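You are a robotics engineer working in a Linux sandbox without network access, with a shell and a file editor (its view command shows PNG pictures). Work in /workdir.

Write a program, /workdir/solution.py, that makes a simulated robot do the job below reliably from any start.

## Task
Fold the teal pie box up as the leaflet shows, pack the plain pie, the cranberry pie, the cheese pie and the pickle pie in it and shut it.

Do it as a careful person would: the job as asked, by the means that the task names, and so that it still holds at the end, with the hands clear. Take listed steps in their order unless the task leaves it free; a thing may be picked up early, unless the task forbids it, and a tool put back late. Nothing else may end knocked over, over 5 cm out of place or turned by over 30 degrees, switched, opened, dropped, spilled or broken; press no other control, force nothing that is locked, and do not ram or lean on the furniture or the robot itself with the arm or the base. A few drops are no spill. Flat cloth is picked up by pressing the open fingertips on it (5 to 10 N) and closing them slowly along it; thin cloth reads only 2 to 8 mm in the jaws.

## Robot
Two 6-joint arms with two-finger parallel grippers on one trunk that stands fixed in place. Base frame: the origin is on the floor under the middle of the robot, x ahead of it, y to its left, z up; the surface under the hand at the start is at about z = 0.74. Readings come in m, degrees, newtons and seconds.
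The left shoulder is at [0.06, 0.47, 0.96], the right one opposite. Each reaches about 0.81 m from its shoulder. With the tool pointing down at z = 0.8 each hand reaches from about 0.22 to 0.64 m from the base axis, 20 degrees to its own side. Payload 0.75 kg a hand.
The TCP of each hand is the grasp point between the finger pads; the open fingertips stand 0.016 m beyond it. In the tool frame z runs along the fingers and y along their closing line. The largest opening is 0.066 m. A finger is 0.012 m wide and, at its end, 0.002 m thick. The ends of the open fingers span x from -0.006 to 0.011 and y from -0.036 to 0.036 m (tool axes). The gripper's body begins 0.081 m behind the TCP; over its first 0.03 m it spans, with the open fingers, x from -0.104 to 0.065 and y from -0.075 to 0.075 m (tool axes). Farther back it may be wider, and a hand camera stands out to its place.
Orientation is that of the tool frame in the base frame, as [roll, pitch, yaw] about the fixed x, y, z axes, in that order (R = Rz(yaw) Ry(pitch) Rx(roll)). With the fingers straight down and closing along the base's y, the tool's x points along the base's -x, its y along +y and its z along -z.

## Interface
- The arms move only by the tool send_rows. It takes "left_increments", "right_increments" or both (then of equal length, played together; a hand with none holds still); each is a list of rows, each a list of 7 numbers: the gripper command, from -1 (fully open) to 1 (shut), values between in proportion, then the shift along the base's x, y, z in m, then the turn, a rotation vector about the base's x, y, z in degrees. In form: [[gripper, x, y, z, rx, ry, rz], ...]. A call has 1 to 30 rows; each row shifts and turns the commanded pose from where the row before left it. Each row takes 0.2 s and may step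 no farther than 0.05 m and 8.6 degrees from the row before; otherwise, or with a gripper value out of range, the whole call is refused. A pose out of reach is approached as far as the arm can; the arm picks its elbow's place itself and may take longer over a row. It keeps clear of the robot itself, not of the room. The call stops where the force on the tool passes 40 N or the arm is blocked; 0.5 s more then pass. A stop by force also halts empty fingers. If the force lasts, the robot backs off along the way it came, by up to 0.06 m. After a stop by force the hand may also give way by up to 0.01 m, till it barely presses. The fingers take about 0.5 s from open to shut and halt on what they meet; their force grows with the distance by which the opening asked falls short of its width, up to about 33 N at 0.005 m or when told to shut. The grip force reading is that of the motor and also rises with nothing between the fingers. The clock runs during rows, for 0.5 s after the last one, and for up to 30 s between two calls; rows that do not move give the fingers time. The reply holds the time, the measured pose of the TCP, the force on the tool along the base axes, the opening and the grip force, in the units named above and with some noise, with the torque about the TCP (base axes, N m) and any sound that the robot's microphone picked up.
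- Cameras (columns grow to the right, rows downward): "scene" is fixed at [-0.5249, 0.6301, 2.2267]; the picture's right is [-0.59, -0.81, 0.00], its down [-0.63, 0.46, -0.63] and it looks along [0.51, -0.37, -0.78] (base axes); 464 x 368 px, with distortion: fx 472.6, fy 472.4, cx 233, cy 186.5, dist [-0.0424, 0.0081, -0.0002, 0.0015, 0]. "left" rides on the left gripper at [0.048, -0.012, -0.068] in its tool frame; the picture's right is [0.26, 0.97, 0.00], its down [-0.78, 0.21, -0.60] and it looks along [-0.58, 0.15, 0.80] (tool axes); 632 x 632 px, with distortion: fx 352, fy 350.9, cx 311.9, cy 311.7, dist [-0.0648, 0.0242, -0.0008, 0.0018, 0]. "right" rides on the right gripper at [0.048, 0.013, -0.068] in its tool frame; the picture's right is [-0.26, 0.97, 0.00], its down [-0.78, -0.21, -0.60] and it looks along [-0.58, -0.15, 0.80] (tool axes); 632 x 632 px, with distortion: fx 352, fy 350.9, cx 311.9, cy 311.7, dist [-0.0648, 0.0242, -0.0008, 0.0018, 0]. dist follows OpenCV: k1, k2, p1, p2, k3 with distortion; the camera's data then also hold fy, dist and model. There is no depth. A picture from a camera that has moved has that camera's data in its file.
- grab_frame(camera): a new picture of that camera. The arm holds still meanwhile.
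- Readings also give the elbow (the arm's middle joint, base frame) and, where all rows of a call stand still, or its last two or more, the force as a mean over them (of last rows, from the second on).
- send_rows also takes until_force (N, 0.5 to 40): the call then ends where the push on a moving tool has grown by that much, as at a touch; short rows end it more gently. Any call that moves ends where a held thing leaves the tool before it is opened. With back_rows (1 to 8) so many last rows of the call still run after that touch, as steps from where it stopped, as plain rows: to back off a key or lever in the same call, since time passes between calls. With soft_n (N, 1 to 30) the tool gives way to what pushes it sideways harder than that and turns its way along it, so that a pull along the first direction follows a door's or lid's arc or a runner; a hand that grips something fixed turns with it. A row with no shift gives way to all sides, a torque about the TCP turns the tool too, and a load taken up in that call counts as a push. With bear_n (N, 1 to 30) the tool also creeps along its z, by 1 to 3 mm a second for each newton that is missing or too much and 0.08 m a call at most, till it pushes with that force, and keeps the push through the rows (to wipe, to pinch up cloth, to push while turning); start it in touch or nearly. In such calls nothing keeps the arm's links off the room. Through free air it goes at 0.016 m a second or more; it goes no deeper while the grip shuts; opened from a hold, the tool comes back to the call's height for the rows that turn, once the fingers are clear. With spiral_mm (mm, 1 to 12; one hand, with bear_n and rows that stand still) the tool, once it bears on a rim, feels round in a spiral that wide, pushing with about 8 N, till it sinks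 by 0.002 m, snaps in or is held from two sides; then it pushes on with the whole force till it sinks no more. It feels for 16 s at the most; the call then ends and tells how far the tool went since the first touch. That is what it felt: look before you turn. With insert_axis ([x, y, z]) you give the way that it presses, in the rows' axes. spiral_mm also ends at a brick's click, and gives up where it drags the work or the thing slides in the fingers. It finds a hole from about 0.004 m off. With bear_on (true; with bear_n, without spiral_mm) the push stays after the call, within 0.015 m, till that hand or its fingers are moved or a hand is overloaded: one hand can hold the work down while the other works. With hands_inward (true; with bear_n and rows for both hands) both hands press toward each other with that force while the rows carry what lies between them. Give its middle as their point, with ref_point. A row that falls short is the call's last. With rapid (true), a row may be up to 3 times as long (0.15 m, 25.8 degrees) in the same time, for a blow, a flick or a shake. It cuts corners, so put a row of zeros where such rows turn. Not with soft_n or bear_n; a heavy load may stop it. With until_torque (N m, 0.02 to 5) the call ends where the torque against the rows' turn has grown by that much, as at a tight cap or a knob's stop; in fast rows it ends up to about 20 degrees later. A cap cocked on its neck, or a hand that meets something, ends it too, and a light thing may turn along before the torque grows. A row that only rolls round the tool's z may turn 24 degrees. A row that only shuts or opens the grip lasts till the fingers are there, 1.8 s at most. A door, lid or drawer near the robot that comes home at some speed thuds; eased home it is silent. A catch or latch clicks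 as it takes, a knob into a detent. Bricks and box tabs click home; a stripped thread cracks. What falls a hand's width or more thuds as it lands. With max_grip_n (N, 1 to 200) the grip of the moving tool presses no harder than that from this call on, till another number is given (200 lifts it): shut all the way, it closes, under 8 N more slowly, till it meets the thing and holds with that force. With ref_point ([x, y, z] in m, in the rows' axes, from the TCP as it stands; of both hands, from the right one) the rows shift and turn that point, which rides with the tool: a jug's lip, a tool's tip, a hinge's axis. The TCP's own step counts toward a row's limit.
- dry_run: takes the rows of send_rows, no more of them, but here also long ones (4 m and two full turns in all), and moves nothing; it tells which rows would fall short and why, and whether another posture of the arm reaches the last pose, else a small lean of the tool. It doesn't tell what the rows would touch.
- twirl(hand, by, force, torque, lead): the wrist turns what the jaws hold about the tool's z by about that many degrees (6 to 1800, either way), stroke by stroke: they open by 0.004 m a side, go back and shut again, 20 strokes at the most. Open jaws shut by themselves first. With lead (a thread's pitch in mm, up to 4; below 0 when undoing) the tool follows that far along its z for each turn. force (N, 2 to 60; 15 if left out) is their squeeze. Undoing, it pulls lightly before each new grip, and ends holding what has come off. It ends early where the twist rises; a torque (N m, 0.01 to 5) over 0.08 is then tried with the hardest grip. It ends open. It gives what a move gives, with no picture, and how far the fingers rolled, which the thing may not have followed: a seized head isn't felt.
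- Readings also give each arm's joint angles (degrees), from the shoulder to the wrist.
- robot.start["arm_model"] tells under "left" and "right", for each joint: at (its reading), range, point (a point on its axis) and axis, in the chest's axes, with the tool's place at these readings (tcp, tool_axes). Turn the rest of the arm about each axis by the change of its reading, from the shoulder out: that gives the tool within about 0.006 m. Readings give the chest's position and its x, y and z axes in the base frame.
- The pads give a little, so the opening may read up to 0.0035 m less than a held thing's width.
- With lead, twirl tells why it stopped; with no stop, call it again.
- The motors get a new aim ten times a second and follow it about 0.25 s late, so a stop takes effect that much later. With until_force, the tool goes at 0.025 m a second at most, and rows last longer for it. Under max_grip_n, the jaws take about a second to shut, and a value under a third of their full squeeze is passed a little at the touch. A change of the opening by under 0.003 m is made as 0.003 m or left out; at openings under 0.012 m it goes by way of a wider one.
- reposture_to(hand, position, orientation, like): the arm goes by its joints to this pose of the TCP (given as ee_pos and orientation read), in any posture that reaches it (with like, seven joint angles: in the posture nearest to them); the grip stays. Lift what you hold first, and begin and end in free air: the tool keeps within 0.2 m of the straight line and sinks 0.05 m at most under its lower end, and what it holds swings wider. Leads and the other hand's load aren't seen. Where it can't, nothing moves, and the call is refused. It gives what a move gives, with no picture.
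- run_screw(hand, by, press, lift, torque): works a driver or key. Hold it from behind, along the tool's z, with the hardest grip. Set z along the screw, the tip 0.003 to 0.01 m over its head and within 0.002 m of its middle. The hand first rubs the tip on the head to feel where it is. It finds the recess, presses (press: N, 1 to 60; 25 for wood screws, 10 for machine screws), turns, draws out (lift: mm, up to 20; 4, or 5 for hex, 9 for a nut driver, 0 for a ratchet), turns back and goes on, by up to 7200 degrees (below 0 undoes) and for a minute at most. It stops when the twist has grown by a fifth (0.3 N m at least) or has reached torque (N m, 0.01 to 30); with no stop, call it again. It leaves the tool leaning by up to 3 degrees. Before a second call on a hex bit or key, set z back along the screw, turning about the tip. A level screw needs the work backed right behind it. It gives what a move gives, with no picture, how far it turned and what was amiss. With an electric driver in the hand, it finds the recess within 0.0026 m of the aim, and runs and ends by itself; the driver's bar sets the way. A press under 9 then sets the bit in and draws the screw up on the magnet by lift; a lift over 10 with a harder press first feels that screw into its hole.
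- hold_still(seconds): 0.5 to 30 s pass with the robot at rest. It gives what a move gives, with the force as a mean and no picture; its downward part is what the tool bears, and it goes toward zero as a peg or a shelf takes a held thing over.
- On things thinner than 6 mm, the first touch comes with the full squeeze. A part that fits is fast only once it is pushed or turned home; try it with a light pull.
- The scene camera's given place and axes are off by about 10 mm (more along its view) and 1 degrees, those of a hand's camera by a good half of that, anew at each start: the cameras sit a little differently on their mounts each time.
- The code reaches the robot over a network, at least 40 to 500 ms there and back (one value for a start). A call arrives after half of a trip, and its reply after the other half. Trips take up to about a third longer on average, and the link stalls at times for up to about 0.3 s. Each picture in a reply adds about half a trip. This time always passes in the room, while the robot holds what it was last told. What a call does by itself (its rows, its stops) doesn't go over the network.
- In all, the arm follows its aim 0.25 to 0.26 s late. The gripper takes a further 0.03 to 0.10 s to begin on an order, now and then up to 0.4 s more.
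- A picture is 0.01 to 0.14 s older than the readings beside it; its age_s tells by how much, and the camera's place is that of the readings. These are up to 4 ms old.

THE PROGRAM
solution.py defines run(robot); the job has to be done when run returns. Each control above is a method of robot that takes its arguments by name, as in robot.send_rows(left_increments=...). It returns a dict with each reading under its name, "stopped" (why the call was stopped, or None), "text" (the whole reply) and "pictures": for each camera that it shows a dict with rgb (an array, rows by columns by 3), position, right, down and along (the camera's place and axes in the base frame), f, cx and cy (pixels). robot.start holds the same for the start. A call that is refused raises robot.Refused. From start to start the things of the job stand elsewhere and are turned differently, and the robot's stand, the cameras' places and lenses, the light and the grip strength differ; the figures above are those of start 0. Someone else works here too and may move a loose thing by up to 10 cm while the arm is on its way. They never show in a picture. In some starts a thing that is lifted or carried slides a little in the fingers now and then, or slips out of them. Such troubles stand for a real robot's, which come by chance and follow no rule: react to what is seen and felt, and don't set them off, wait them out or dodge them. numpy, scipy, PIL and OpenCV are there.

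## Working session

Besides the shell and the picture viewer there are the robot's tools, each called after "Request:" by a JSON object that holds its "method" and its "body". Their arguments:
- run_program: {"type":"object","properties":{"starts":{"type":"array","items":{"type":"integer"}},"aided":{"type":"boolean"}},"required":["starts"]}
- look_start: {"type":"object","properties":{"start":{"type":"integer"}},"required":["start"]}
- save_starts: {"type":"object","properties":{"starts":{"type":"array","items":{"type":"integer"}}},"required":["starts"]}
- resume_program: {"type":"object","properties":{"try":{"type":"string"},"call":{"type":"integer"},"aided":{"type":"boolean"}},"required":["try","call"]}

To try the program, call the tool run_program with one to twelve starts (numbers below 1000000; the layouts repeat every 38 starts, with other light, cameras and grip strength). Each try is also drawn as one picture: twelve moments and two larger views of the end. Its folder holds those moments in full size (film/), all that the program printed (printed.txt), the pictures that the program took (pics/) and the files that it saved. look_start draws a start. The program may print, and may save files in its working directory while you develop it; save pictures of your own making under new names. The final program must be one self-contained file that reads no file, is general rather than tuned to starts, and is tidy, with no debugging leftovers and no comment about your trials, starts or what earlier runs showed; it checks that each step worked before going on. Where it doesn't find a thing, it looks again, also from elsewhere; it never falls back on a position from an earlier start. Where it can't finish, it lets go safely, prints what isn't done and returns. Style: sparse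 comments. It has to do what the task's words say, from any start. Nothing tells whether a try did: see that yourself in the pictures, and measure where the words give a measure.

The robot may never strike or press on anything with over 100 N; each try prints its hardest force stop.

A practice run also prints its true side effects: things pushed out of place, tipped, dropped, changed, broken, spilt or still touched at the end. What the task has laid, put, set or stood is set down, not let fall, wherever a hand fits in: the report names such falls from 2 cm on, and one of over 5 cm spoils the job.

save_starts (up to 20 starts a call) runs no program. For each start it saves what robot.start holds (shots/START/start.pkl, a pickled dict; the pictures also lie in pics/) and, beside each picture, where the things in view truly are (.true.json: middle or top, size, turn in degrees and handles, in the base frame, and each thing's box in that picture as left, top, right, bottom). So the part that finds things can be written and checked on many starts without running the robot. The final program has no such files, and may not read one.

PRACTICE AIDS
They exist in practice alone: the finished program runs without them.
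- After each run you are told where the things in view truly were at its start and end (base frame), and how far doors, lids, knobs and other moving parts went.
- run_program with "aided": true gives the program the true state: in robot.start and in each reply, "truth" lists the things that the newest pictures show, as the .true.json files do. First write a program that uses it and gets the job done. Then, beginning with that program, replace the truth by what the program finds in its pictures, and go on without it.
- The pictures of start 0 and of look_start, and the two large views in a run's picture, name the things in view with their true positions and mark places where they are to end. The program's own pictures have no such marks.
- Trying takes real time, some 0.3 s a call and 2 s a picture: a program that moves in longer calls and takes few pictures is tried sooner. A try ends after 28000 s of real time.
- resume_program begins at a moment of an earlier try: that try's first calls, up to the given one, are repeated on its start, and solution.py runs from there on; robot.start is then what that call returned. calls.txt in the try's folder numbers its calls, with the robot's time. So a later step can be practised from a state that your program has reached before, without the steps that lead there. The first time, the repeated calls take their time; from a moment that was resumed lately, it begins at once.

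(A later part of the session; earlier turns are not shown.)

```bash
cd /workdir && cat src/70_fold.py
```

```text
# ---------------------------------------------------------------- folding

HOOK_OPENING = 44.0
LOCKED = {"front": 89.5, "ridge": 81.5, "inner": 98.0} | {name + n: 90.0 for name in ("side", "fear") for n in SIGN.values()}
CREASE_LENGTH = {name: 40.0 if "ear" in name else 160.0 if name[:4] in ("wing", "flap") else 176.0 for name in CREASES}

# A free edge by which a crease is folded: its panel, the way to the crease, places along it with the spots for the
# holding hand, and how far the creases in between give under the load.
Edge = namedtuple("Edge", "crease panel inward places flex")


def rest_after(peak):
    return max(0.6 * (peak - 15), 0.7 * peak - 18, 0)


def side_edge(s):
    return Edge("side" + SIGN[s], "side" + SIGN[s], -s * X, [
        (vec(s * 131.85, y), [(abs(dx - 25) / 60 + (abs(v - y) / 60) ** 2, vec(-s * dx, v))
                              for dx in (10, 40) for v in range(-75, 76, 25) if abs(v - y) <= 80]) for y in (-60, 0, 60)], {})


def floor_spots(*ys):
    return [(abs(x) / 80 + k / 10, vec(x, y)) for k, y in enumerate(ys) for x in (-25, 0, 25)]


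def front_edge(flex):
    return Edge("front", "inner", Y, [(vec(0, -185.3), floor_spots(30, 0, 55))], {"ridge": flex, "inner": flex})


def lid_edge(crease, flex):
    return Edge(crease, "flap", -Y, [(vec(x, 346.2), floor_spots(0, -25, 25, -45)) for x in (0, -30, 30)], flex)


def loaded(box, edge, angle, load=1.0):
    """The carton with an edge's crease at an angle and the creases in between bent by a share of the full load."""
    return box.bent({edge.crease: angle} | {c: box.angles[c] + k * min(load, 1) for c, k in edge.flex.items()})


def pad_cost(box, inward, finger, lean_wanted):
    """How well each tool orientation turns a finger's pad to an edge, leaning back from it like a spatula."""
    pad = -finger * ORIENTATIONS[:, :, 1]
    lean = np.degrees(np.arcsin(pad[:, 2]))
    askew = np.degrees(np.arccos(np.clip(unit(pad[:, :2]) @ box.way(*inward)[:2], -1, 1)))
    roll = np.degrees(np.arcsin(np.abs(ORIENTATIONS[:, 2, 0])))
    cost = ((lean - lean_wanted) / 16) ** 2 + (askew / 22) ** 2 + (roll / 45) ** 2
    return np.where((lean > 7) & (lean < lean_wanted + 14) & (askew < 26), cost, np.inf)


def nip_cost(box, inward, finger):
    """The lowest corner of the fingertip has to meet the edge first: a higher one slips over it."""
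    corner = -np.sign(ORIENTATIONS[:, 2:, 0]) * ORIENTATIONS[:, :, 0] * TIP_WIDTH
    ahead = corner @ box.way(*inward)
    return np.where((ahead > 0.9) & (corner[:, 2] < -0.9), pad_cost(box, inward, finger, 14) + ((ahead - 1.8) / 4) ** 2, np.inf)


def hook_cost(box, inward, finger):
    return pad_cost(box, inward, finger, 25)


def crease_force(box, crease, p, bend=60.0):
    """The force at p that holds a crease bent so far beyond its rest."""
    F = box.frames()[crease]
    way = np.cross(F[:3, :3] @ PANELS[crease][2], p - apply(F, vec(*PANELS[crease][1], 0)))
    return way / (way @ way) * CREASE_LENGTH[crease] * np.clip(bend / 36, 0, 1.15)


def nip_stops(box, edge, place, R, finger, top, preload):
    """A fingertip presses on the cut edge of a flat panel and takes it up by friction."""
    inward, start = box.way(*edge.inward), box.angles[edge.crease]
    p = box.point(edge.panel, *place, -CARD / 2)
    gap = max(p[2] - TABLE, 0)
    under, down = min(gap, 7) * (0.25 * inward - Z), -Z * (gap < 7)

    def stop(p, push=NO_FORCE, shape=box, way=Z):
        return Stop(standing(R, HOOK_OPENING, finger, p + under), HOOK_OPENING, push, shape, way)

    stops = [stop(p - inward * 11 + Z * 36), stop(p - inward * 7), stop(p - inward * 7, 3 * down), stop(p, inward + 2 * down),
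             stop(p, inward * preload + 2 * down)]
    for angle in np.linspace(start, top, 8)[1:]:
        shape = loaded(box, edge, angle, (angle - start) / 20)
        p = shape.point(edge.panel, *place, -CARD / 2)
        lift = crease_force(shape, edge.crease, p, 2.4 * (angle - start))
        chord = unit(np.cross(box.way(*PANELS[edge.crease][2]), lift))
        stops.append(stop(p, chord * preload + lift, shape, unit(lift)))
    after = box.bent({c: max(rest_after(shape.angles[c]), box.angles[c]) for c in (edge.crease, *edge.flex)})
    return stops + [stop(p, NO_FORCE, shape), stop(p - inward * 20 + Z * 12, NO_FORCE, after)]


def hooked(box, edge, place, R, finger, gap=0.0, depth=13.0):
    """The tool's pose with a finger reaching round a panel's free edge to its outer face."""
    F = box.frames()[edge.panel][:3, :3]
    pad = -finger * R[:, 1]
    share = pad @ F[:, 2] if pad @ F @ edge.inward > 0 else 1.0
    for d in np.arange(depth, -1, -0.7):
        T = touching(box, edge.panel, *(place + edge.inward[:2] * d * share), R, HOOK_OPENING, finger)
        if apply(T, finger_points(HOOK_OPENING))[:, 2].min() > TABLE - 0.3:
            break
    return shifted(T, -box.way(*edge.inward) * gap)


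def hook_stops(box, edge, place, R, finger, peak, depth=13.0):
    """A finger gets behind a panel that stands ajar and folds it to the peak angle. The last four stops let it go."""
    start, pad = box.angles[edge.crease], -finger * R[:, 1]
    up = unit(np.cross(pad, box.way(*PANELS[edge.crease][2])))
    up *= np.sign(up[2])
    first, gap = hooked(box, edge, place, R, finger, 7, depth), box.point(edge.panel, *place)[2] - TABLE - 2.5
    down = -3 * Z * (gap < depth)
    stops = [Stop(shifted(first, up * (depth + 20)), HOOK_OPENING, NO_FORCE, box), Stop(first, HOOK_OPENING, down, box)]
    for angle in np.r_[start, start + 5, np.linspace(start + 12, peak, int((peak - start) / 14) + 1)]:
        shape = loaded(box, edge, angle, (angle - start) / 12)
        F = shape.frames()[edge.panel][:3, :3]
        along = F @ edge.inward
        T = hooked(shape, edge, place, R, finger, depth=np.interp(-pad @ along, [-0.55, 0], [min(gap, depth), depth]))
        force = crease_force(shape, edge.crease, apply(T, fingertip(HOOK_OPENING, finger)), (angle - start + 3) * (1 + (start < 25)))
        force += unit(force) * np.clip(0.5 * (angle - 132), 0, 7) * edge.crease.startswith("side")
        slope = np.clip(1.2 * (pad @ along) / max(pad @ unit(force), 0.05), 0, 2.0)
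        push = force + along * (np.linalg.norm(force) + 0.5) * slope + down * (angle == start)
        stops.append(Stop(T, HOOK_OPENING, push, shape, unit(force)))
    rest = rest_after(peak)
    for angle, load in (((2 * peak + rest) / 3, 0.5), ((peak + 2 * rest) / 3, 0.2), (rest, 0)):
        shape = loaded(box, edge, angle, load)
        T = hooked(shape, edge, place, R, finger, 6 * (angle == rest), depth)
        stops.append(Stop(T, HOOK_OPENING, load * crease_force(shape, edge.crease, apply(T, fingertip(HOOK_OPENING, finger))), shape))
    return stops + [Stop(shifted(stops[-1].T, up * (depth + 25)), HOOK_OPENING, NO_FORCE, shape)]


def ear_spot(ear, reach=40.0, height=15.0):
    return (1 if ear[-1] == "+" else -1) * (86.5 + height), (1 if ear[0] == "b" else -1) * (88.3 + reach)


def ear_cost(box, ear, finger):
    """The fingertip has to meet an ear first: a push high up tips the side in and jams the ear on the floor."""
    ribs = np.array([(x, finger * y, -1) for x in (0.206, -0.362) for y in (0, 0.425)])
    normals = np.array([box.bent({ear: a}).frames()[ear][:3, 2] for a in (0, 35)])
    overhang = np.einsum("nij,rj,ki->nrk", ORIENTATIONS, ribs, normals).max((1, 2))
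    facing = -finger * ORIENTATIONS[:, :, 1] @ normals[0]
    tilt = np.degrees(np.arccos(-ORIENTATIONS[:, 2, 2]))
    return np.where((overhang < 0.06) & (facing > 0.6) & (tilt < 43), (tilt / 40) ** 2 + 4 * np.maximum(overhang + 0.05, 0), np.inf)


def ear_stops(box, ear, R, finger, peak):
    """A finger sweeps an ear round its upright crease."""
    start, rest = box.angles[ear], rest_after(peak)
    up = unit(Z - R[:, 2])

    def stop(angle, load, gap=0.0, lift=0.0):
        shape = box.bent({ear: angle})
        push = load * crease_force(shape, ear, shape.point(ear, *ear_spot(ear)))
        return Stop(shifted(touching(shape, ear, *ear_spot(ear), R, HOOK_OPENING, finger, gap), up * lift), HOOK_OPENING, push, shape)

    return [stop(start, 0, 12, 50), stop(start, 0, 12)] + [stop(a, a > start) for a in np.linspace(start, peak, 9)] + \
        [stop((2 * peak + rest) / 3, 0.5), stop((peak + 2 * rest) / 3, 0), stop(rest, 0, 7), stop(rest, 0, 7, 50)]


def roll_stops(box, u, roll, finger, lean):
    """One finger rolls the inner wall over the front wall; the other backs the front wall up, and the two squeeze low down."""
    start, rolled = min(box.angles["front"], 80), box.angles["ridge"] + box.angles["inner"]
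    astride = rolled > 65

    def stop(front, total, load=1.0, gap=0.0, lift=0.0):
        ridge = np.interp(total, [0, rolled, max(rolled + 40, 115), 180], [0, box.angles["ridge"], 70, 90])
        shape = box.bent({"front": front, "ridge": ridge, "inner": total - ridge})
        tilt = np.interp(total, [100, 165], [lean, 0])
        R = box.T[:3, :3] @ rot(X * (tilt + (90 - front) * astride)) @ rot(Y * roll) @ aim(-Z, -finger * X)
        T = touching(shape, "inner", u, -143.5 - np.interp(total, [40, 90], [27, 32]), R, 0, finger, gap)
        height = apply(inv(shape.frames()["front"]) @ T, fingertip(0))[2]
        opening = np.clip((height + CARD / 2 + 1) / cos(tilt) + gap, 42 * (total < 90 and not astride), 62)
        T = shifted(T, lift * (-R[:, 2] if astride else Z)) @ pose(-Y * finger * opening / 2)
        force = load * crease_force(shape, "front" if front < 90 else "inner", apply(T, fingertip(opening, finger)))
        return Stop(T, opening, force * [0, 0, 1] if total > 100 and front == 90 else force, shape)

    def squeeze(y, z, opening):
        R = box.T[:3, :3] @ rot(Y * roll) @ aim(-Z, -finger * X)
        return Stop(pose(box.at(u, y, z) - R @ fingertip(0), R), opening, NO_FORCE, box.bent(LOCKED))

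    last = [squeeze(*s) for s in ((-81, 12, 25), (-84, 10, 18), (-88, 11, 0), (-88, 11, 24), (-88, 65, 24))]
    if rolled > 150 and start == 80:
        return [squeeze(-81, 65, 36), squeeze(-81, 20, 34)] + last
    rolled = min(rolled, 130)
    return [stop(start, rolled, 0, 8, 42), stop(start, rolled, 0, 8)] + \
        [stop(a, rolled + 13 * (a - start) / (90 - start), (a - start) / (90 - start)) for a in np.linspace(start, 89.9, 4)] + \
        [stop(90, total) for total in np.linspace(min(rolled + 28, 144), 147, 10 - int(rolled / 18))] + last


class Folder(Planner):
    def plan_edge(self, edge, stops, angles, cost, **how):
        """The best plan, over places, hands and fingers, for a stroke on a free edge."""
        groups, turn = [], self.box.T[:3, :3].T
        for (place, spots), hand in product(edge.places, HANDS):
            points = [loaded(self.box, edge, a, a != angles[0]).point(edge.panel, *place) for a in angles]
            options = [(k, finger, lambda box, R=turn @ R, finger=finger, place=place: stops(box, edge, place, box.T[:3, :3] @ R, finger, **how))
                       for finger in (1, -1) for k, R in self.reachable(hand, points, cost(self.box, edge.inward, finger), HOOK_OPENING, finger)]
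            groups.append((hand, options, [edge.panel, edge.crease], spots))
        return self.best_of(groups)

    def plan_nip(self, edge, top, preload):
        return self.plan_edge(edge, nip_stops, (0, top), nip_cost, top=top, preload=preload)

    def plan_hook(self, edge, peak):
        start = self.box.angles[edge.crease]
        return self.plan_edge(edge, hook_stops, (start, (start + peak) / 2, peak), hook_cost, peak=peak)

    def plan_ear(self, ear, peak):
        turn, end = self.box.T[:3, :3].T, np.sign(ear_spot(ear)[1])
        points = [self.box.bent({ear: a}).point(ear, *ear_spot(ear)) for a in (0, 70, peak)]
        spots = floor_spots(-end * 20, -end * 50) + (floor_spots(90) if end < 0 else [])
        return self.best_of([(hand, [(k, finger, lambda box, R=turn @ R, finger=finger: ear_stops(box, ear, box.T[:3, :3] @ R, finger, peak))
                                     for finger in (1, -1) for k, R in self.reachable(
                                         hand, points, ear_cost(self.box, ear, finger), HOOK_OPENING, finger)], [ear], spots)
                             for hand in HANDS])

    def plan_roll(self):
        options = [((roll / 30) ** 2 + abs(u) / 30 + abs(lean - 22) / 20, finger, lambda box, how=(u, roll, finger, lean): roll_stops(box, *how))
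                   for u in (0, -20, 20) for roll in range(-40, 41, 10) for finger in (1, -1) for lean in (22, 12)]
        return self.best_of([(hand, options, ["front", "ridge", "inner"], floor_spots(50, 25, 75)) for hand in HANDS])

    def nip(self, plan):
        stops = self.begin(plan)
        for part in (stops[1:3], stops[3:4], stops[4:5]):
            self.stroke(plan.hand, part, step=3.5)
        if self.drive(plan.hand, stops[5:-2], step=3, follow=True):
            self.stroke(plan.hand, stops[-2:])
            self.box = stops[-1].box
        return plan.hand

    def hook(self, plan, seconds):
        stops = self.begin(plan)
        self.stroke(plan.hand, stops[1:2])
        if self.drive(plan.hand, stops[2:-4] + stops[-5:-4]):
            self.pause(seconds)
            self.stroke(plan.hand, stops[-4:], step=7)
            self.box = stops[-1].box
        return plan.hand

    def sweep(self, plan, seconds):
        stops = self.begin(plan)
        self.stroke(plan.hand, stops[:-4])
        self.pause(seconds)
        self.stroke(plan.hand, stops[-4:], step=7)
        self.box = stops[-1].box
        return plan.hand

    def roll(self, plan):
        """Rolls the inner wall in and squeezes it till its tabs click home or the double wall is as thin as it gets."""
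        stops, arm, self.heard = self.begin(plan), self[plan.hand], ""
        self.stroke(plan.hand, stops[:2])
        for stop in stops[2:-3]:
            self.stroke(plan.hand, [stop], step=3)
            if arm.lag[2] < (-7 if stop.push.any() else -13):
                self.stroke(plan.hand, [Stop(shifted(arm.T, self.box.way(0, -y, z)), 46, NO_FORCE, None)
                                        for y, z in ((0, 0), (10, 25), (30, 55))])
                return plan.hand
        for attempt in range(3):
            self.stroke(plan.hand, stops[-4:-3] * 4 * (attempt > 0) + [stops[-3]._replace(push=-Z * 4 * attempt)] * 14)
            if "click" in self.heard or 7 < arm.opening < 9.2:
                self.fixed = {"ridge", "inner"}
                break
        self.stroke(plan.hand, stops[-2:-1] * 4 + stops[-1:])
        self.box = stops[-1].box
        return plan.hand
```

```bash
cd /workdir && cat src/40_rig.py src/55_watch.py
```

```text
# ---------------------------------------------------------------- the arms

FRICTION, LOAD_FRICTION = vec(0.15, 0.21, 0.26, 0.2, 0.17, 0.18), vec(0, 0.08, 0.065, 0, 0, 0)
SAG = vec(0, 0.146, 0.143, 0.6, 0.4, 0)
STIFFNESS = vec(1.05, 6.0, 4.5, 0.8, 1.4, 0.4)  # N m a degree
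NO_FORCE = np.zeros(3)
ROUND = np.array([(cos(a), sin(a), 0) for a in range(0, 360, 30)])
MASSES = ((1, vec(20, 0, 200), 0.8), (2, vec(0, 0, 120), 0.4), (3, vec(0, 0, 60), 0.4), (4, vec(0, 0, 50), 0.2),
          (5, vec(-10, 0, -10), 0.6))
ARM_SD = np.r_[1.0, 1.0, 1.0, 2.5, 2.5, 2.5, 0.12, 0.2, 0.4, 0.4]


def gravity_torque(hand, q):
    """What the arm's weight puts on joints 2 to 5, in N m."""
    frames = chain(hand, q)
    torque = np.zeros(6)
    for link, centre, mass in MASSES:
        p = apply(frames[link], centre)
        for j in range(1, link + 1):
            r, axis = p - frames[j][:3, 3], frames[j][:3, :3] @ JOINT_AXES[j]
            torque[j] += mass * 9.81e-3 * (r[0] * axis[1] - r[1] * axis[0])
    return torque[1:5]


def lead(hand, q, lean):
    """How far the command has to be ahead of the joints, given the way (-1 to 1) each one last moved."""
    load = np.r_[0, gravity_torque(hand, q), 0]
    return lean * (FRICTION + LOAD_FRICTION * np.abs(load)) - SAG * load


def joint_error(errors, torque):
    return errors[:6] + np.r_[0, errors[6:] * torque, 0]


def strain_of(hand, q, point, push):
    """How far the joints yield when a point of the tool gives a push."""
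    lever = forward(hand, q)[:3, :3] @ point
    return jacobian(hand, q).T @ np.r_[push, np.cross(lever, push)] / 1000 / STIFFNESS


def fingertip(opening, finger=0):
    """The end of a finger's pad (finger 1 or -1) or the point midway between the two (0), in the tool frame."""
    return vec(TIP_X, finger * opening / 2, TIP_Z)


class Arm:
    """One arm: its readings, its command and what is known of its errors. Poses are true ones unless called read."""

    def __init__(self, hand, reply):
        self.hand = hand
        self.errors, self.mount, self.finger = np.zeros(10), NOMINAL_MOUNT[hand], 0
        self.update(reply)
        self.aimed, self.lean, self.strain, self.grip, self.push = self.joints, np.zeros(6), np.zeros(6), MAX_OPEN, NO_FORCE
        self.command = self.joints + 0.75 * lead(hand, self.joints, 0)

    def update(self, reply):
        h = self.hand
        self.read = pose(np.asarray(reply[h + "_ee_pos"]) * 1000,
                         Rotation.from_euler("xyz", reply[h + "_orientation"], degrees=True).as_matrix())
        self.joints = inverse(h, self.read, np.delete(reply[h + "_joint angles"], 2) * JOINT_SIGN[h])
        self.opening = reply[h + "_grip_width"] * 1000
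        self.force = np.asarray(reply[h + "_force"], float)

    def error_at(self, q):
        return joint_error(self.errors, gravity_torque(self.hand, q))

    def pose_at(self, q):
        return forward(self.hand, q + self.error_at(q))

    def joints_for(self, T, near=None):
        q = inverse(self.hand, T, near)
        return q - self.error_at(q)

    @property
    def T(self):
        return self.pose_at(self.joints)

    @property
    def goal(self):
        return self.pose_at(self.aimed)

    def tip(self, finger=0):
        return apply(self.T, fingertip(self.opening, finger))

    @property
    def lag(self):
        """How far the working fingertip is short of where it was sent."""
        return apply(self.goal - self.T, fingertip(self.grip, self.finger))

    def cover(self, view, own):
        """Marks what this arm hides in a picture."""
        for finger in (-1, 1):
            view.hide(apply(self.T, finger_points(self.opening, (finger,))), 5 if own else 9)
        if not own:
            centres, radii = body(self.hand, self.joints + self.error_at(self.joints), self.opening)
            for centre, radius in zip(centres[0, :len(BALLS)], radii):
                view.hide(centre + (radius + 4) * ROUND @ view.T[:3, :3].T, 3)

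    def give(self, way):
        """How many mm the fingertip yields in a direction for each newton along it."""
        strain = strain_of(self.hand, self.joints, fingertip(self.grip, self.finger), way)
        return 1000 * np.radians(strain @ (strain * STIFFNESS))

    def row(self, q, grip, push):
        """The next row towards joint angles q, leading each joint by its friction, its sag and the push it is to give."""
        strain = strain_of(self.hand, q, fingertip(grip, self.finger), push)
        self.lean = np.clip(self.lean + (q - self.aimed + 0.25 * (strain - self.strain)) / 0.06, -1, 1)
        A = forward(self.hand, self.command)
        self.aimed, self.grip, self.push, self.strain = q, grip, push, strain
        self.command = q + lead(self.hand, q, self.lean) + strain
        B = forward(self.hand, self.command)
        return [float(v) for v in (np.clip(1 - 2 * grip / MAX_OPEN, -1, 1), *(B[:3, 3] - A[:3, 3]) / 1000,
                                   *rotvec(B[:3, :3] @ A[:3, :3].T))]

    def commands(self, Q, pushes, finger=0):
        """What the joints will be told for true joint angles at which the tool gives pushes."""
        point, bias = fingertip(40, finger), lead(self.hand, Q[len(Q) // 2], 0) - self.error_at(Q[len(Q) // 2])
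        return np.array([q + bias + (strain_of(self.hand, q, point, push) if push.any() else 0) for q, push in zip(Q, pushes)])

    def recount(self):
        """In free air: takes what is believed of the command from where the joints came to rest."""
        self.aimed, self.strain = self.joints, np.zeros(6)
        self.command = self.joints + lead(self.hand, self.joints, self.lean)


class Rig:
    """Both arms and the cameras."""

    def __init__(self, robot):
        self.robot = robot
        self.arms = {h: Arm(h, robot.start) for h in HANDS}
        self.heard, self.last_views = "", {}

    def __getitem__(self, hand):
        return self.arms[hand]

    def take(self, reply):
        for arm in self.arms.values():
            arm.update(reply)
        self.heard += " ".join(line for line in reply["text"].splitlines() if "sound" in line or "heard" in line)
        if reply["stopped"]:
            for arm in self.arms.values():
                arm.lean, arm.push = np.zeros(6), NO_FORCE
                arm.recount()
        return reply["stopped"]

    def play(self, tracks, carrying=False, **options):
        """Plays lists of (joint angles, opening, push), one item a row, on one or both arms."""
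        for hand, arm in self.arms.items():
            if hand not in tracks and arm.lean.any() and not arm.push.any():
                arm.lean = np.zeros(6)
                tracks = tracks | {hand: [(arm.aimed, arm.grip, NO_FORCE)]}
        count = max(map(len, tracks.values()))
        tracks = {h: t + t[-1:] * (count - len(t)) for h, t in tracks.items()}
        done = 0
        while done < count:
            rows, items, commands = {h + "_increments": [] for h in tracks}, [], {}
            while done < count and len(items) < 28:
                commands[done] = [arm.command for arm in self.arms.values()]
                steps = [vec(*self[h].row(*t[done])) for h, t in tracks.items()]
                parts = min(int(max(max(np.linalg.norm(r[1:4]) / 0.04, np.linalg.norm(r[4:]) / 8) for r in steps)) + 1, 3)
                for listed, r in zip(rows.values(), steps):
                    listed += [np.r_[r[0], r[1:] / parts].tolist()] * parts
                items, done = items + [done] * parts, done + 1
            reply = self.robot.send_rows(**rows, **options)
            stopped, short = self.take(reply), re.search(r"out of reach.*?row (\d+).*", reply["text"])
            if short and not stopped:
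                for arm, command in zip(self.arms.values(), commands[items[int(short[1]) - 1]]):
                    arm.aimed, arm.push, arm.strain, arm.command = arm.joints, NO_FORCE, np.zeros(6), command
                raise Astray(short[0])
            if stopped and (carrying or "left the tool" not in stopped):
                raise Astray(stopped)
            row = re.search(r"row (\d+)", stopped or "")
            if row:
                done = items[min(max(int(row[1]) - 1, 1), len(items) - 1)] + (len(set(items)) == 1)

    def track(self, hand, stops, grip=None, step=6.0, turn=3.0, start=None):
        """Rows along straight lines through the stops, each a pose or a pose and a push (N)."""
        arm = self[hand]
        grip = arm.grip if grip is None else grip
        q, _, F = start or (arm.aimed, grip, arm.push)
        A, track = arm.pose_at(q) @ pose(Z * TIP_Z), []
        for stop in stops:
            B, G = stop if isinstance(stop, tuple) else (stop, NO_FORCE)
            B = B @ pose(Z * TIP_Z)
            count = int(np.ceil(max(np.linalg.norm((B - A)[:3, 3]) / step, np.linalg.norm(rotvec(B @ inv(A))) / turn,
                                    np.linalg.norm(G - F) / 5, 1e-3)))
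            for t in np.arange(1, count + 1) / count:
                q = arm.joints_for(blend(A, B, t) @ pose(-Z * TIP_Z), q)
                track.append((q, grip, F + (G - F) * t))
            A, F = B, G
        return track

    def swing(self, hand, stations, grip=None, step=4.0):
        """Rows along straight lines in joint space."""
        arm = self[hand]
        grip = arm.grip if grip is None else grip
        a, track = arm.aimed, []
        for b in stations:
            far = np.linalg.norm(forward(hand, b)[:3, 3] - forward(hand, a)[:3, 3])
            turn = np.linalg.norm(rotvec(forward(hand, b) @ inv(forward(hand, a))))
            count = int(np.ceil(max(np.abs((b - a) * [1.3, 1.3, 1, 0.7, 0.8, 0.7]).max(), far / 7, turn * 0.7, 1e-3) / step))
            track += [(a + (b - a) * k / count, grip, NO_FORCE) for k in range(1, count + 1)]
            a = b
        before = track[-2][0] if len(track) > 1 else arm.aimed
        return track[:-1] + [(before + (a - before) * t, grip, NO_FORCE) for t in (0.6, 0.9, 1)]

    def move(self, hand, poses, grip=None, step=6.0, turn=3.0, **options):
        self.play({hand: self.track(hand, poses, grip, step, turn)}, **options)

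    def grip(self, hand, opening, rows=2, **options):
        self.play({hand: [(self[hand].aimed, opening, self[hand].push)] * rows}, **options)

    def look(self, camera):
        view = View(self.robot.grab_frame(camera=camera)["pictures"][camera])
        if camera in HANDS:
            view.T = self[camera].T @ self[camera].mount
        for arm in self.arms.values():
            arm.cover(view, arm.hand == camera)
        self.last_views[camera] = view
        return view


def solve_arms(sightings, mounts, carton):
    """Joint errors, camera mounts and the blank's place that best explain the sightings (hand, joints, pose, covariance)."""
    floor = np.diag(vec(0.4, 0.4, 0.4, 0.07, 0.07, 0.07) ** 2)
    torques = [gravity_torque(h, q) for h, q, _, _ in sightings]
    roots = [np.linalg.cholesky(np.linalg.inv(cov + floor)).T for _, _, _, cov in sightings]

    def parts(x):
        arms = {h: (x[16 * i:16 * i + 10], x[16 * i + 10:16 * i + 16]) for i, h in enumerate(HANDS)}
        return arms, pose(carton.T[:3, 3] + [x[32], x[33], 0], rot(Z * x[34]) @ carton.T[:3, :3])

    def misses(x):
        arms, B = parts(x)
        out = []
        for (h, q, relative, _), torque, root in zip(sightings, torques, roots):
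            seen, told = B @ relative, forward(h, q + joint_error(arms[h][0], torque)) @ mounted(h, arms[h][1])
            out.append(root @ np.r_[seen[:3, 3] - told[:3, 3], rotvec(seen[:3, :3] @ told[:3, :3].T)])
        priors = [np.r_[arms[h][0] / ARM_SD, np.linalg.cholesky(mounts[h][1]).T @ (arms[h][1] - mounts[h][0])] for h in HANDS]
        return np.concatenate(out + priors + [x[32:] / 100])

    x = np.r_[np.zeros(10), mounts["left"][0], np.zeros(10), mounts["right"][0], 0, 0, 0]
    n = 6 * len(sightings)
    for attempt in range(6):
        r = misses(x)
        J = np.stack([(misses(x + 1e-3 * e) - r) / 1e-3 for e in np.eye(len(x))], 1)
        w = np.ones(len(r))
        if attempt > 1:
            w[:n] = np.repeat(1 / (1 + (r[:n].reshape(-1, 6) ** 2).sum(1) / 30), 6)
        x -= np.linalg.solve(J.T @ (J * w[:, None]), J.T @ (w * r))
    arms, B = parts(x)
    return arms, Carton(B[0, 3], B[1, 3], atan(B[1, 0], B[0, 0])), np.linalg.norm(misses(x)[:n].reshape(-1, 6), axis=1)
# ---------------------------------------------------------------- keeping an eye on the carton

class Watcher(Cell):
    """Follows the carton's place and shape with the hands' cameras."""

    def __init__(self, robot):
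        super().__init__(robot)
        self.wary, self.fixed = True, set()

    def carton_view(self, view):
        for top in self.pies.values():
            if top[2] > PIE_TOP - 3 or np.linalg.norm((top - self.box.T[:3, 3])[:2]) < 90:
                view.hide(top + PIE_RIMS, 4)
        return view

    def observe(self, hand, view=None):
        """Corrects the carton's place from where the hand stands."""
        slack = {name: 2.5 for name, angle in self.box.angles.items() if abs(angle) > 1 and name not in self.fixed}
        box, _, info = fit_carton([self.carton_view(view or self.look(hand))], self.box, (1.0, 0.2), (8.0, 4.0), slack, WIDE_SEARCH)
        if info["hits"] > 25 and info["share"] > 0.4:
            self.box = box
        elif info["free"] > 50 and self.wary:
            raise Astray("the carton is not where it was")

    def insight(self, hand, q, doubts):
        """How much a picture from the joint angles q would tell about each doubtful crease and about the carton's place."""
        arm, view = self[hand], copy.copy(self.last_views[hand])
        view.T, view.hidden = arm.pose_at(q) @ arm.mount, np.zeros_like(view.hidden)
        for finger in (-1, 1):
            view.hide(apply(arm.pose_at(q), finger_points(MAX_OPEN, (finger,))), 5)
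        self[self.other(hand)].cover(view, False)
        frames = self.box.frames()
        P, u, n, owner, free = visible_edges(self.carton_view(view), view.T, np.array(list(frames.values())))
        told, weight = [], np.where(free, 1.0, 0.15)
        for crease in doubts:
            turn = frames[crease] @ about(vec(*PANELS[crease][1], 0), PANELS[crease][2]) @ inv(frames[crease])
            shift = ((view.project(apply(turn, P)) - u) * n).sum(1).clip(-1, 1)
            told.append((weight * shift ** 2)[owner == NAMES.index(crease)].sum())
        return np.array(told + [weight[~MOVED_BY[owner][:, [CREASES.index(c) for c in doubts]].any(1)].sum() / 10])

    def inspect(self, hand, doubts, least=1):
        """Measures the carton from good viewpoints; doubts gives the range in which to seek the angle of each crease."""
        doubts = {crease: span for crease, span in doubts.items() if crease not in self.fixed}
        target = np.mean([self.box.point(name, *OUTLINES[NAMES.index(name)].mean(0)) for name in (*doubts, "floor")], 0)
        distance = 300 if {"lid", "flap"} & set(doubts) or not doubts else 240
        options = [(q, self.insight(hand, q, doubts))
                   for q in self.vantages(hand, target, distance, lambda sights: 3 * (sights[:, 2] + 0.8) ** 2, 12)]
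        views, told, box, info = [], 0.5, self.box, {"share": 0}
        while options and len(views) < 3:
            q, gain = options.pop(int(np.argmax([np.log(told + gain).mean() - np.abs(q - self[hand].aimed).max() / 250
                                                 for q, gain in options])))
            self.go(hand, q, MAX_OPEN)
            views.append(self.carton_view(self.look(hand)))
            told = told + gain
            box, info = measure(views, self.box, doubts)
            if info["share"] < 0.5:
                box, info = max((box, info), measure(views, search_carton(views, self.box), doubts), key=lambda fit: fit[1]["hits"])
            if len(views) >= least and info["share"] > 0.6 and \
                    all(info["crease_hits"][c] >= 8 and info["angle_sd"][c] < 2 for c in doubts):
                break
        if info["share"] < 0.45:
            raise Astray("the carton was not made out")
        self.box = box
```

```bash
cd /workdir && cat src/60_stroke.py
```

```text
# ---------------------------------------------------------------- planning strokes

# The tool's pose, its opening, the force it gives, the carton's shape and the way in which the pushed panel goes.
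Stop = namedtuple("Stop", "T opening push box way", defaults=[Z])
Plan = namedtuple("Plan", "cost hand finger stops hold")  # stops(box) gives the stroke; hold is the other hand's pose on the box
Course = namedtuple("Course", "hand stops joints told cost")
HOLDS = np.array([rot(Z * spin) @ rot(Y * tilt) @ aim(-Z, X) for spin in range(0, 360, 15) for tilt in range(-36, 37, 9)])
HOLD_FORCE, DRAG_FORCE, ARMS_APART = 22.0, 12.0, 20.0


def standing(R, opening, finger, p):
    """The tool's pose with the lowest corner of a finger (or, for 0, the point between the two) at p."""
    points = finger_points(opening, (finger,) if finger else (-1, 1)) @ R.T
    t = R @ (fingertip(opening, finger) - X * TIP_WIDTH / 2 * np.clip(5 * R[2, 0], -1, 1))
    return pose(p - vec(t[0], t[1], points[:, 2].min()), R)


def touching(box, name, u, v, R, opening, finger, gap=0.0):
    """The tool's pose with a fingertip over the point (u, v) of a panel, so that the finger just meets its outer face."""
    F = box.frames()[name]
    T = pose(apply(F, vec(u, v, 0)) - R @ fingertip(opening, finger), R)
    P = apply(inv(F) @ T, finger_points(opening, (finger,) if finger else (-1, 1), FINE_HULL))
    lines = EDGE_LINES[NAMES.index(name)]
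    over = (P[:, :2] @ lines[:, :2].T + lines[:, 2] < 0.3).all(1)
    return pose(-F[:3, 2] * (P[over, 2].max(initial=0) + CARD / 2 + gap)) @ T


def shifted(T, d):
    return pose(d) @ T


def grasp_at(p, along, flip):
    """The tool's pose in the flat blank, closing across the card with its fingertips at p; finger flip is on the inner face."""
    return pose(p, np.stack([np.cross(flip * Z, along), flip * Z, along], 1)) @ pose(-fingertip(0))


def backed(stop, distance):
    return stop._replace(T=stop.T @ pose(-Z * distance))


def on_the_way(box, target):
    count = 4 + int(np.linalg.norm(rotvec(target @ inv(box.T))) / 12)
    return [box.moved(blend(box.T, target, t)) for t in np.linspace(0, 1, count)]


def drag_stops(box, target, hold):
    """The open fingertips, pressed on the flat blank, drag it to a place."""
    way, force = on_the_way(box, target), DRAG_FORCE * (0.3 * unit((target - box.T)[:3, 3]) - Z)

    def stop(shape, height, push=NO_FORCE):
        return Stop(shifted(shape.T @ hold, Z * height), MAX_OPEN, push, shape)

    return [stop(box, 45), stop(box, 0), stop(box, 0, -Z * DRAG_FORCE)] + [stop(shape, 0, force) for shape in way] + \
        [stop(way[-1], height) for height in (0, 12, 45)]


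def shove_stops(box, target, s, v, lean, flip):
    """The fingers take a standing side from above and set the carton down in a pose."""
    grasp, way = grasp_at(vec(s * 107, v, 0), rot(Z * lean) @ X * -s, flip), on_the_way(box, target)

    def stop(shape, opening, height=0.0):
        return Stop(shifted(shape.frames()["side" + SIGN[s]] @ grasp, Z * height), opening, NO_FORCE, shape)

    return [stop(box, 26, 45), stop(box, 26), stop(box, 0)] + [stop(shape, 0, 3) for shape in way] + \
        [stop(way[-1], 0), stop(way[-1], 26), stop(way[-1], 26, 45)]


def counter(push):
    """What the holding hand gives while the other one pushes."""
    return -Z * HOLD_FORCE - 0.5 * push * [1, 1, 0]


def arms_gap(hand, Q, mate, others):
    """The least gap between two arms that go through lists of joint angles in step."""
    (P, radius), (O, _) = body(hand, Q, MAX_OPEN), body(mate, others, MAX_OPEN)
    return (np.linalg.norm(P[:, COARSE, None] - O[:, None, COARSE], axis=-1) - radius[COARSE, None] - radius[COARSE]).min()


class Planner(Watcher):
    """Chooses how the hands stand for a stroke, and plays it."""

    def __init__(self, robot):
        super().__init__(robot)
        self.holding, self.in_vain, self.last_way = {}, [], None

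    def reachable(self, hand, points, cost, opening=0.0, finger=0, orientations=ORIENTATIONS):
        """(cost, orientation) for those tool orientations with which a fingertip gets to all the points."""
        R = orientations[np.isfinite(cost)]
        T = poses(np.array(points)[:, None] - R @ fingertip(opening, finger), R)
        room = ease(inverses(hand, T) - self[hand].errors[:6]).min(0)
        bulk = np.einsum("...ij,kj->...ki", T[..., :3, :3], BALL_CENTRE[ON_HAND]) + T[..., None, :3, 3]
        free = gap_to_blocks(bulk, BALL_RADIUS[ON_HAND], self.fixtures).min((0, 2)) > 5
        cost = cost[np.isfinite(cost)] + 6 / np.maximum(room, 1)
        return [(k, r) for k, r, ok in zip(cost, R, free & (room > 2)) if ok]

    def joints_along(self, hand, stops):
        Q = inverses(hand, np.array([s.T for s in stops]))
        smooth = np.abs(np.diff(Q, axis=0)).max(initial=0) < 90
        return Q if smooth and ease(Q - self[hand].error_at(Q[len(Q) // 2])).min() > 2 else None

    def room_along(self, hand, Q, stops, touched):
        """The least gap, beyond what is needed, between the arm and all that it is not to touch on its way."""
        least, n = np.inf, len(BALLS) - 2
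        for q, stop in zip(Q, stops):
            P, radius = body(hand, q, stop.opening)
            P, radius = P[0, 2:], radius[2:]
            least = min(least, gap_to_blocks(P, radius, self.fixtures).min() - 7, (P[:n, 2] - radius[:n]).min() - TABLE - 6,
                        gap_to_blocks(P[:n], radius[:n], panel_blocks(stop.box)).min() - 5,
                        gap_to_blocks(P[n:], 0, panel_blocks(stop.box, touched)).min() - 3)
            if least < 0:
                break
        return least

    def hold_options(self, hand, spots, target=None):
        """Ways to press the carton on the table with both open fingertips, best first, as (cost, pose in the box frame)."""
        options = []
        for k, spot in spots:
            points = [self.box.at(*spot, CARD), self.box.at(*spot, 50)] + ([] if target is None else [apply(target, vec(*spot, CARD))])
            options += [(c, inv(self.box.T) @ standing(R, MAX_OPEN, 0, points[0]))
                        for c, R in self.reachable(hand, points, k + 0.3 * (1 + HOLDS[:, 2, 2]), MAX_OPEN, 0, HOLDS)]
        options.sort(key=lambda o: o[0])
        now = self.holding.get(hand)
        if now is not None:
            options[:0] = [(k / 2, now) for k, spot in spots if np.linalg.norm(apply(now, fingertip(0))[:2] - spot) < 8][:1]
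        return options

    def course(self, hand, stops, touched, finger=0):
        """The true joint angles and the commands along a stroke, with a cost for how tight it is; None if it does not fit."""
        Q = self.joints_along(hand, stops)
        room = -1 if Q is None else self.room_along(hand, Q, stops, touched)
        if room < 0:
            return None
        told = self[hand].commands(Q, [s.push for s in stops], finger)
        if gap_to_self(hand, told, max(s.opening for s in stops)).min() < 7 or ease(told).min() < 0:
            return None
        return Course(hand, stops, Q, told, 2 / (room + 2) + 4 / max(ease(Q).min(), 2))

    def fitting(self, hand, options, touched, tries):
        """Of the strokes (cost, finger, stops), best first, those that fit and differ from each other, each with its course."""
        tried = []
        for cost, finger, make in sorted(options, key=lambda o: o[0])[:8 * tries]:
            if len(tried) >= tries:
                return
            stops = make(self.box)
            T = stops[len(stops) // 2].T
            if all(np.abs((T - other)[:3] / [0.2, 0.2, 0.2, 20]).max() >= 1 for other in tried):
                course = self.course(hand, stops, touched, finger)
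                if course:
                    tried.append(T)
                    again = sum((hand, finger) == way[:2] and np.linalg.norm(rotvec(stops[0].T @ way[2])) < 20 for way in self.in_vain)
                    yield Plan(cost + course.cost + 0.7 * again, hand, finger, make, None), course

    def holder_for(self, course, holds):
        """The first of the holds (costs, poses, joints, bodies) that keeps clear of the working arm and of the raised panels."""
        mate, stops = self[self.other(course.hand)], course.stops
        P, radius = body(course.hand, course.joints, MAX_OPEN)
        few = np.linspace(0, len(P) - 1, 4).astype(int)
        raised = list({T.round(1).tobytes(): (T, half) for s in stops for T, half in panel_blocks(s.box, s.box.lying())}.values())
        costs, poses_, joints, bodies = holds
        index = np.flatnonzero(gap_between(bodies[:, BULKY], radius[BULKY], P[few][:, BULKY].reshape(-1, 3),
                                           np.tile(radius[BULKY], 4)).min(1) > ARMS_APART)
        for chunk in np.array_split(index, len(index) // 25 + 1):
            chunk = chunk[gap_between(bodies[chunk][:, COARSE], radius[COARSE], P[:, COARSE].reshape(-1, 3),
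                                      np.tile(radius[COARSE], len(P))).min(1, initial=np.inf) > ARMS_APART]
            for i in chunk[gap_to_blocks(bodies[chunk], radius, raised).min(1, initial=np.inf) > 8][:4]:
                told = mate.commands(joints[[i] * len(stops[::2])], [counter(s.push) for s in stops[::2]])
                if gap_to_self(mate.hand, told, MAX_OPEN).min() > 7 and ease(told).min() > 0 and \
                        arms_gap(course.hand, course.told[::2], mate.hand, told) > 2:
                    return costs[i], poses_[i]
        return np.inf, None

    def holds(self, hand, spots):
        """The ways to hold the carton that keep clear of the room, as arrays of costs, poses, joints and bodies."""
        found, n = self.hold_options(hand, spots), len(BALLS)
        costs, poses_ = np.array([k for k, _ in found]), [T for _, T in found]
        joints = inverses(hand, self.box.T @ np.array(poses_).reshape(-1, 4, 4)) if found else np.zeros((0, 6))
        bodies, radius = body(hand, joints, MAX_OPEN)
        fits = np.flatnonzero((gap_to_blocks(bodies[:, 2:], radius[2:], self.fixtures).min(1) > 8) &
                              ((bodies[:, :n, 2] - radius[:n]).min(1) > TABLE + 8))
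        return costs[fits], [poses_[i] for i in fits], joints[fits], bodies[fits]

    def choose(self, hand, options, touched, spots=None, tries=14, beat=np.inf):
        """The best of the strokes (cost, finger, stops) that fits, with a place for the other hand to hold the carton."""
        holds, best = None, None
        for plan, course in self.fitting(hand, [o for o in options if o[0] < beat], touched, tries):
            if plan.cost - course.cost >= beat + 0.7 * len(self.in_vain):
                break
            if spots and plan.cost < beat:
                holds = holds or self.holds(self.other(hand), spots)
                extra, hold = self.holder_for(course, holds)
                plan = plan._replace(cost=plan.cost + extra, hold=hold)
            if plan.cost < beat:
                best, beat = plan, plan.cost
        return best

    def pair(self, first, second, cost=lambda a, b: 0):
        """The best two strokes, one from each list of (plan, course), that the hands can play in step; None if there are none."""
        for (a, one), (b, other) in sorted(product(first, second), key=lambda p: p[0][0].cost + p[1][0].cost + cost(p[0][1], p[1][1]))[:60]:
            if arms_gap(a.hand, one.joints, b.hand, other.joints) > ARMS_APART and arms_gap(a.hand, one.told, b.hand, other.told) > 2:
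                return a, b
        return None

    def best_of(self, groups):
        """The best plan over groups of (hand, options, touched, spots); None if there is none."""
        best = None
        for group in sorted((g for g in groups if g[1]), key=lambda g: min(o[0] for o in g[1])):
            best = self.choose(*group, beat=best.cost if best else np.inf) or best
        return best

    def let_go(self, hand):
        if self.holding.pop(hand, None) is not None:
            self.move(hand, [self[hand].T, shifted(self[hand].T, Z * 12), shifted(self[hand].T, Z * 45)], step=8)

    def arrange(self, goals):
        """Brings one or both hands to (pose, opening) through free air, getting the other arm out of the way if need be."""
        joints = {h: self[h].joints_for(T) for h, (T, _) in goals.items()}
        order = list(goals)
        if len(order) == 2 and self.clearance(order[0], joints[order[0]], blocks=[])[0] < 25:
            order.reverse()
        for hand in order:
            mate = self.other(hand)
            if mate not in self.holding and self.clearance(hand, joints[hand], blocks=[], table=False)[0] < 4:
                self.park(mate)
            self.go(hand, joints[hand], goals[hand][1], margin=20)

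    def press_down(self, hand, hold, force=HOLD_FORCE):
        T = self.box.T @ hold
        self[hand].finger = 0
        self.move(hand, [shifted(T, Z * 8), T, (T, -Z * force)], step=6)
        self.holding[hand] = hold

    def take_up(self, plan):
        """Sets the holding hand down and brings the working hand to the start of its stroke."""
        hand, mate, first = plan.hand, self.other(plan.hand), plan.stops(self.box)[0]
        self.let_go(hand)
        if plan.hold is None or plan.hold is not self.holding.get(mate):
            self.let_go(mate)
        if plan.hold is not None and mate not in self.holding:
            self.arrange({mate: (shifted(self.box.T @ plan.hold, Z * 45), MAX_OPEN), hand: (first.T, first.opening)})
            self.observe(mate)
            self.press_down(mate, plan.hold)
        else:
            self.arrange({hand: (first.T, first.opening)})
        self[hand].finger, self.last_way = plan.finger, (hand, plan.finger, inv(first.T))

    def begin(self, plan):
        """Gets ready for a stroke, looks where the carton is and returns the stops."""
        self.take_up(plan)
        self.observe(plan.hand)
        return plan.stops(self.box)

    def stroke(self, hand, stops, step=5.0, turn=3.0, **options):
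        """Plays the stops, while a holding hand pushes back."""
        track, start = [], None
        for stop in stops:
            track += self.track(hand, [(stop.T, stop.push)], stop.opening, step, turn, start)
            start = track[-1]
        tracks, mate = {hand: track}, self[self.other(hand)]
        if mate.hand in self.holding:
            tracks[mate.hand] = [(mate.aimed, mate.grip, counter(push)) for _, _, push in track]
        self.play(tracks, **options)
        if mate.hand in self.holding and np.linalg.norm(mate.lag) > 14:
            raise Astray("the holding hand slipped")

    def duet(self, stops, step=5.0, turn=3.0):
        """Plays equally long lists of stops on both hands in step."""
        tracks = {hand: [] for hand in stops}
        for both in zip(*stops.values()):
            parts = [self.track(hand, [(stop.T, stop.push)], stop.opening, step, turn, track[-1] if track else None)
                     for (hand, track), stop in zip(tracks.items(), both)]
            count = max(map(len, parts))
            for track, part in zip(tracks.values(), parts):
                track += [part[(k * len(part)) // count] for k in range(count)]
        self.play(tracks)

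    def drive(self, hand, stops, step=4.0, follow=False):
        """Pushes through the stops, aiming farther or less far as the finger lags or leads. False if it slipped off."""
        arm, extra, deeper = self[hand], 0.0, 0.0
        for stop in stops:
            across = unit(stop.push - (stop.push @ stop.way) * stop.way) * follow
            self.stroke(hand, [stop._replace(T=shifted(stop.T, extra * stop.way + deeper * across))], step=step)
            lag = arm.lag - extra * stop.way
            if lag @ stop.way < -22 or np.linalg.norm(lag) > 26:
                return False
            give = arm.give(stop.way)
            extra = np.clip(extra + 0.7 * lag @ stop.way, -give * max(stop.push @ stop.way, 0), min(7 * give + 4, 24))
            deeper = np.clip(deeper - 0.8 * lag @ across, -4, 10)
        return True

    def pause(self, seconds):
        for part in np.diff(np.r_[np.arange(0, seconds, 30), seconds]):
            self.take(self.robot.hold_still(seconds=max(float(part), 0.5)))

    def back_off(self, hand):
        """Lets go of whatever the hand holds or touches and draws back along the fingers."""
        arm = self[hand]
        if hand in self.holding:
            self.let_go(hand)
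        elif self.clearance(hand, arm.joints, arm.opening)[0] < 12:
            opening = min(arm.opening + 18, MAX_OPEN) if arm.opening > arm.grip + 1 else arm.grip
            self.stroke(hand, [Stop(arm.T, opening, NO_FORCE, None)] * 3 + [Stop(arm.T @ pose(-Z * 50), opening, NO_FORCE, None)])

    def play_plan(self, plan, peak=0, seconds=0):
        """Plays a stroke, waiting for the fingers where they open or shut, and holds the stop with the index peak."""
        stops = self.begin(plan)
        for part in (stops[:peak + 1], stops[peak + 1:]):
            batch = []
            for stop in part:
                if abs(stop.opening - (batch[-1].opening if batch else self[plan.hand].grip)) > 18:
                    self.stroke(plan.hand, batch + [stop] * 3, step=6, turn=4)
                    batch = []
                else:
                    batch.append(stop)
            if batch:
                self.stroke(plan.hand, batch, step=6, turn=4)
            self.pause(seconds)
            seconds = 0
        self.box = stops[-1].box
        return plan.hand

    def upright_sides(self):
        return [s for s in SIGN if self.box.angles["side" + SIGN[s]] > 70]

    def leeway(self, box):
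        """How far a carton lies within bounds: on the table, off the other things and, where it stands up, off the platform."""
        P = box.outline()
        return min(gap_to_blocks(P, 0, self.things + [pie_block(top) for top in self.pies.values()]).min() - 20,
                   P[P[:, 2] > TABLE + 20, 0].min(initial=np.inf) - 190, P[:, 0].min() - 60, box.T[0, 3] - self.table_edge - 50)

    def places(self, spots):
        """Poses to which the carton can be brought, those nearest to one of the spots (x, y, yaw) first."""
        here, scale = vec(*self.box.T[:2, 3], self.box.yaw), vec(35, 60, 13)
        if cos(here[2]) < 0:
            spots = [(x, -y, 180 - yaw) for x, y, yaw in spots]
        yaws = np.arange(-32, 33, 8.0) + 180 * (cos(here[2]) < 0) if self.upright_sides() else here[2:]
        grid = lattice(np.arange(280, 501, 15.0), np.arange(-200, 261, 20.0), yaws)

        def apart(a, b):
            return np.linalg.norm(np.c_[(a - b)[:, :2], wrap((a - b)[:, 2])] / scale, axis=1)

        tried, least = here[None], min(self.leeway(self.box), 0)
        for place in grid[np.argsort(np.min([apart(grid, spot) for spot in spots], 0) + 0.1 * apart(grid, here))]:
            box = self.box.moved(Carton(*place).T)
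            if apart(tried, place).min() > 0.75 and self.leeway(box) >= 0 and \
                    all(self.leeway(shape) >= least - 8 for shape in on_the_way(self.box, box.T)[1:-1]):
                tried = np.vstack([tried, place])
                yield box

    def plan_slide(self, target):
        """A plan to bring the carton to a pose: by a side if one is up, else by dragging it."""
        if self.upright_sides():
            return self.best_of([(hand, [(abs(v - 30) / 150 + (lean / 70) ** 2, 0, lambda box, how=(s, v, lean, flip): shove_stops(box, target, *how))
                                         for v in (30, 0, -30, 55) for lean in range(-48, 49, 12) for flip in (-1, 1)], ["side" + SIGN[s]], None, 9)
                                 for s in self.upright_sides() for hand in HANDS])
        spots = [(abs(x) / 150 + abs(y - 45) / 150, vec(x, y)) for x in (-30, 0, 30) for y in (45, 0, 80, -45)]
        return self.best_of([(hand, [(k, 0, lambda box, hold=hold: drag_stops(box, target, hold)) for k, hold in self.hold_options(hand, spots, target)],
                              self.box.lying(), None, 8) for hand in HANDS])

    def slide_box(self, target):
        """Brings the carton to a pose. False if neither hand can."""
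        plan = self.plan_slide(target)
        if plan:
            for hand in HANDS:
                self.let_go(hand)
            self.park(self.other(plan.hand))
            self.inspect(self.play_plan(plan), {})
        return plan is not None

    def situate(self, planner, spots, good):
        """A plan for a stroke. Where the best one costs more than good, the carton is first brought to a better place."""
        plan = planner()
        for slack in (0.35, 0.8, np.inf):
            if plan and plan.cost < good + slack:
                return plan
            here, better, bar = self.box, [], plan.cost - 0.35 if plan else np.inf
            for count, self.box in enumerate(list(islice(self.places(spots), 30))):
                trial = planner()
                if trial and trial.cost < bar:
                    better, bar = [self.box.T] + better, trial.cost
                if min(bar, plan.cost if plan else np.inf) < good + 0.08 * count:
                    break
            self.box = here
            if not any(map(self.slide_box, better)):
                break
            plan = planner()
        if plan is None:
            raise Astray("no way to reach the carton")
        return plan
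```

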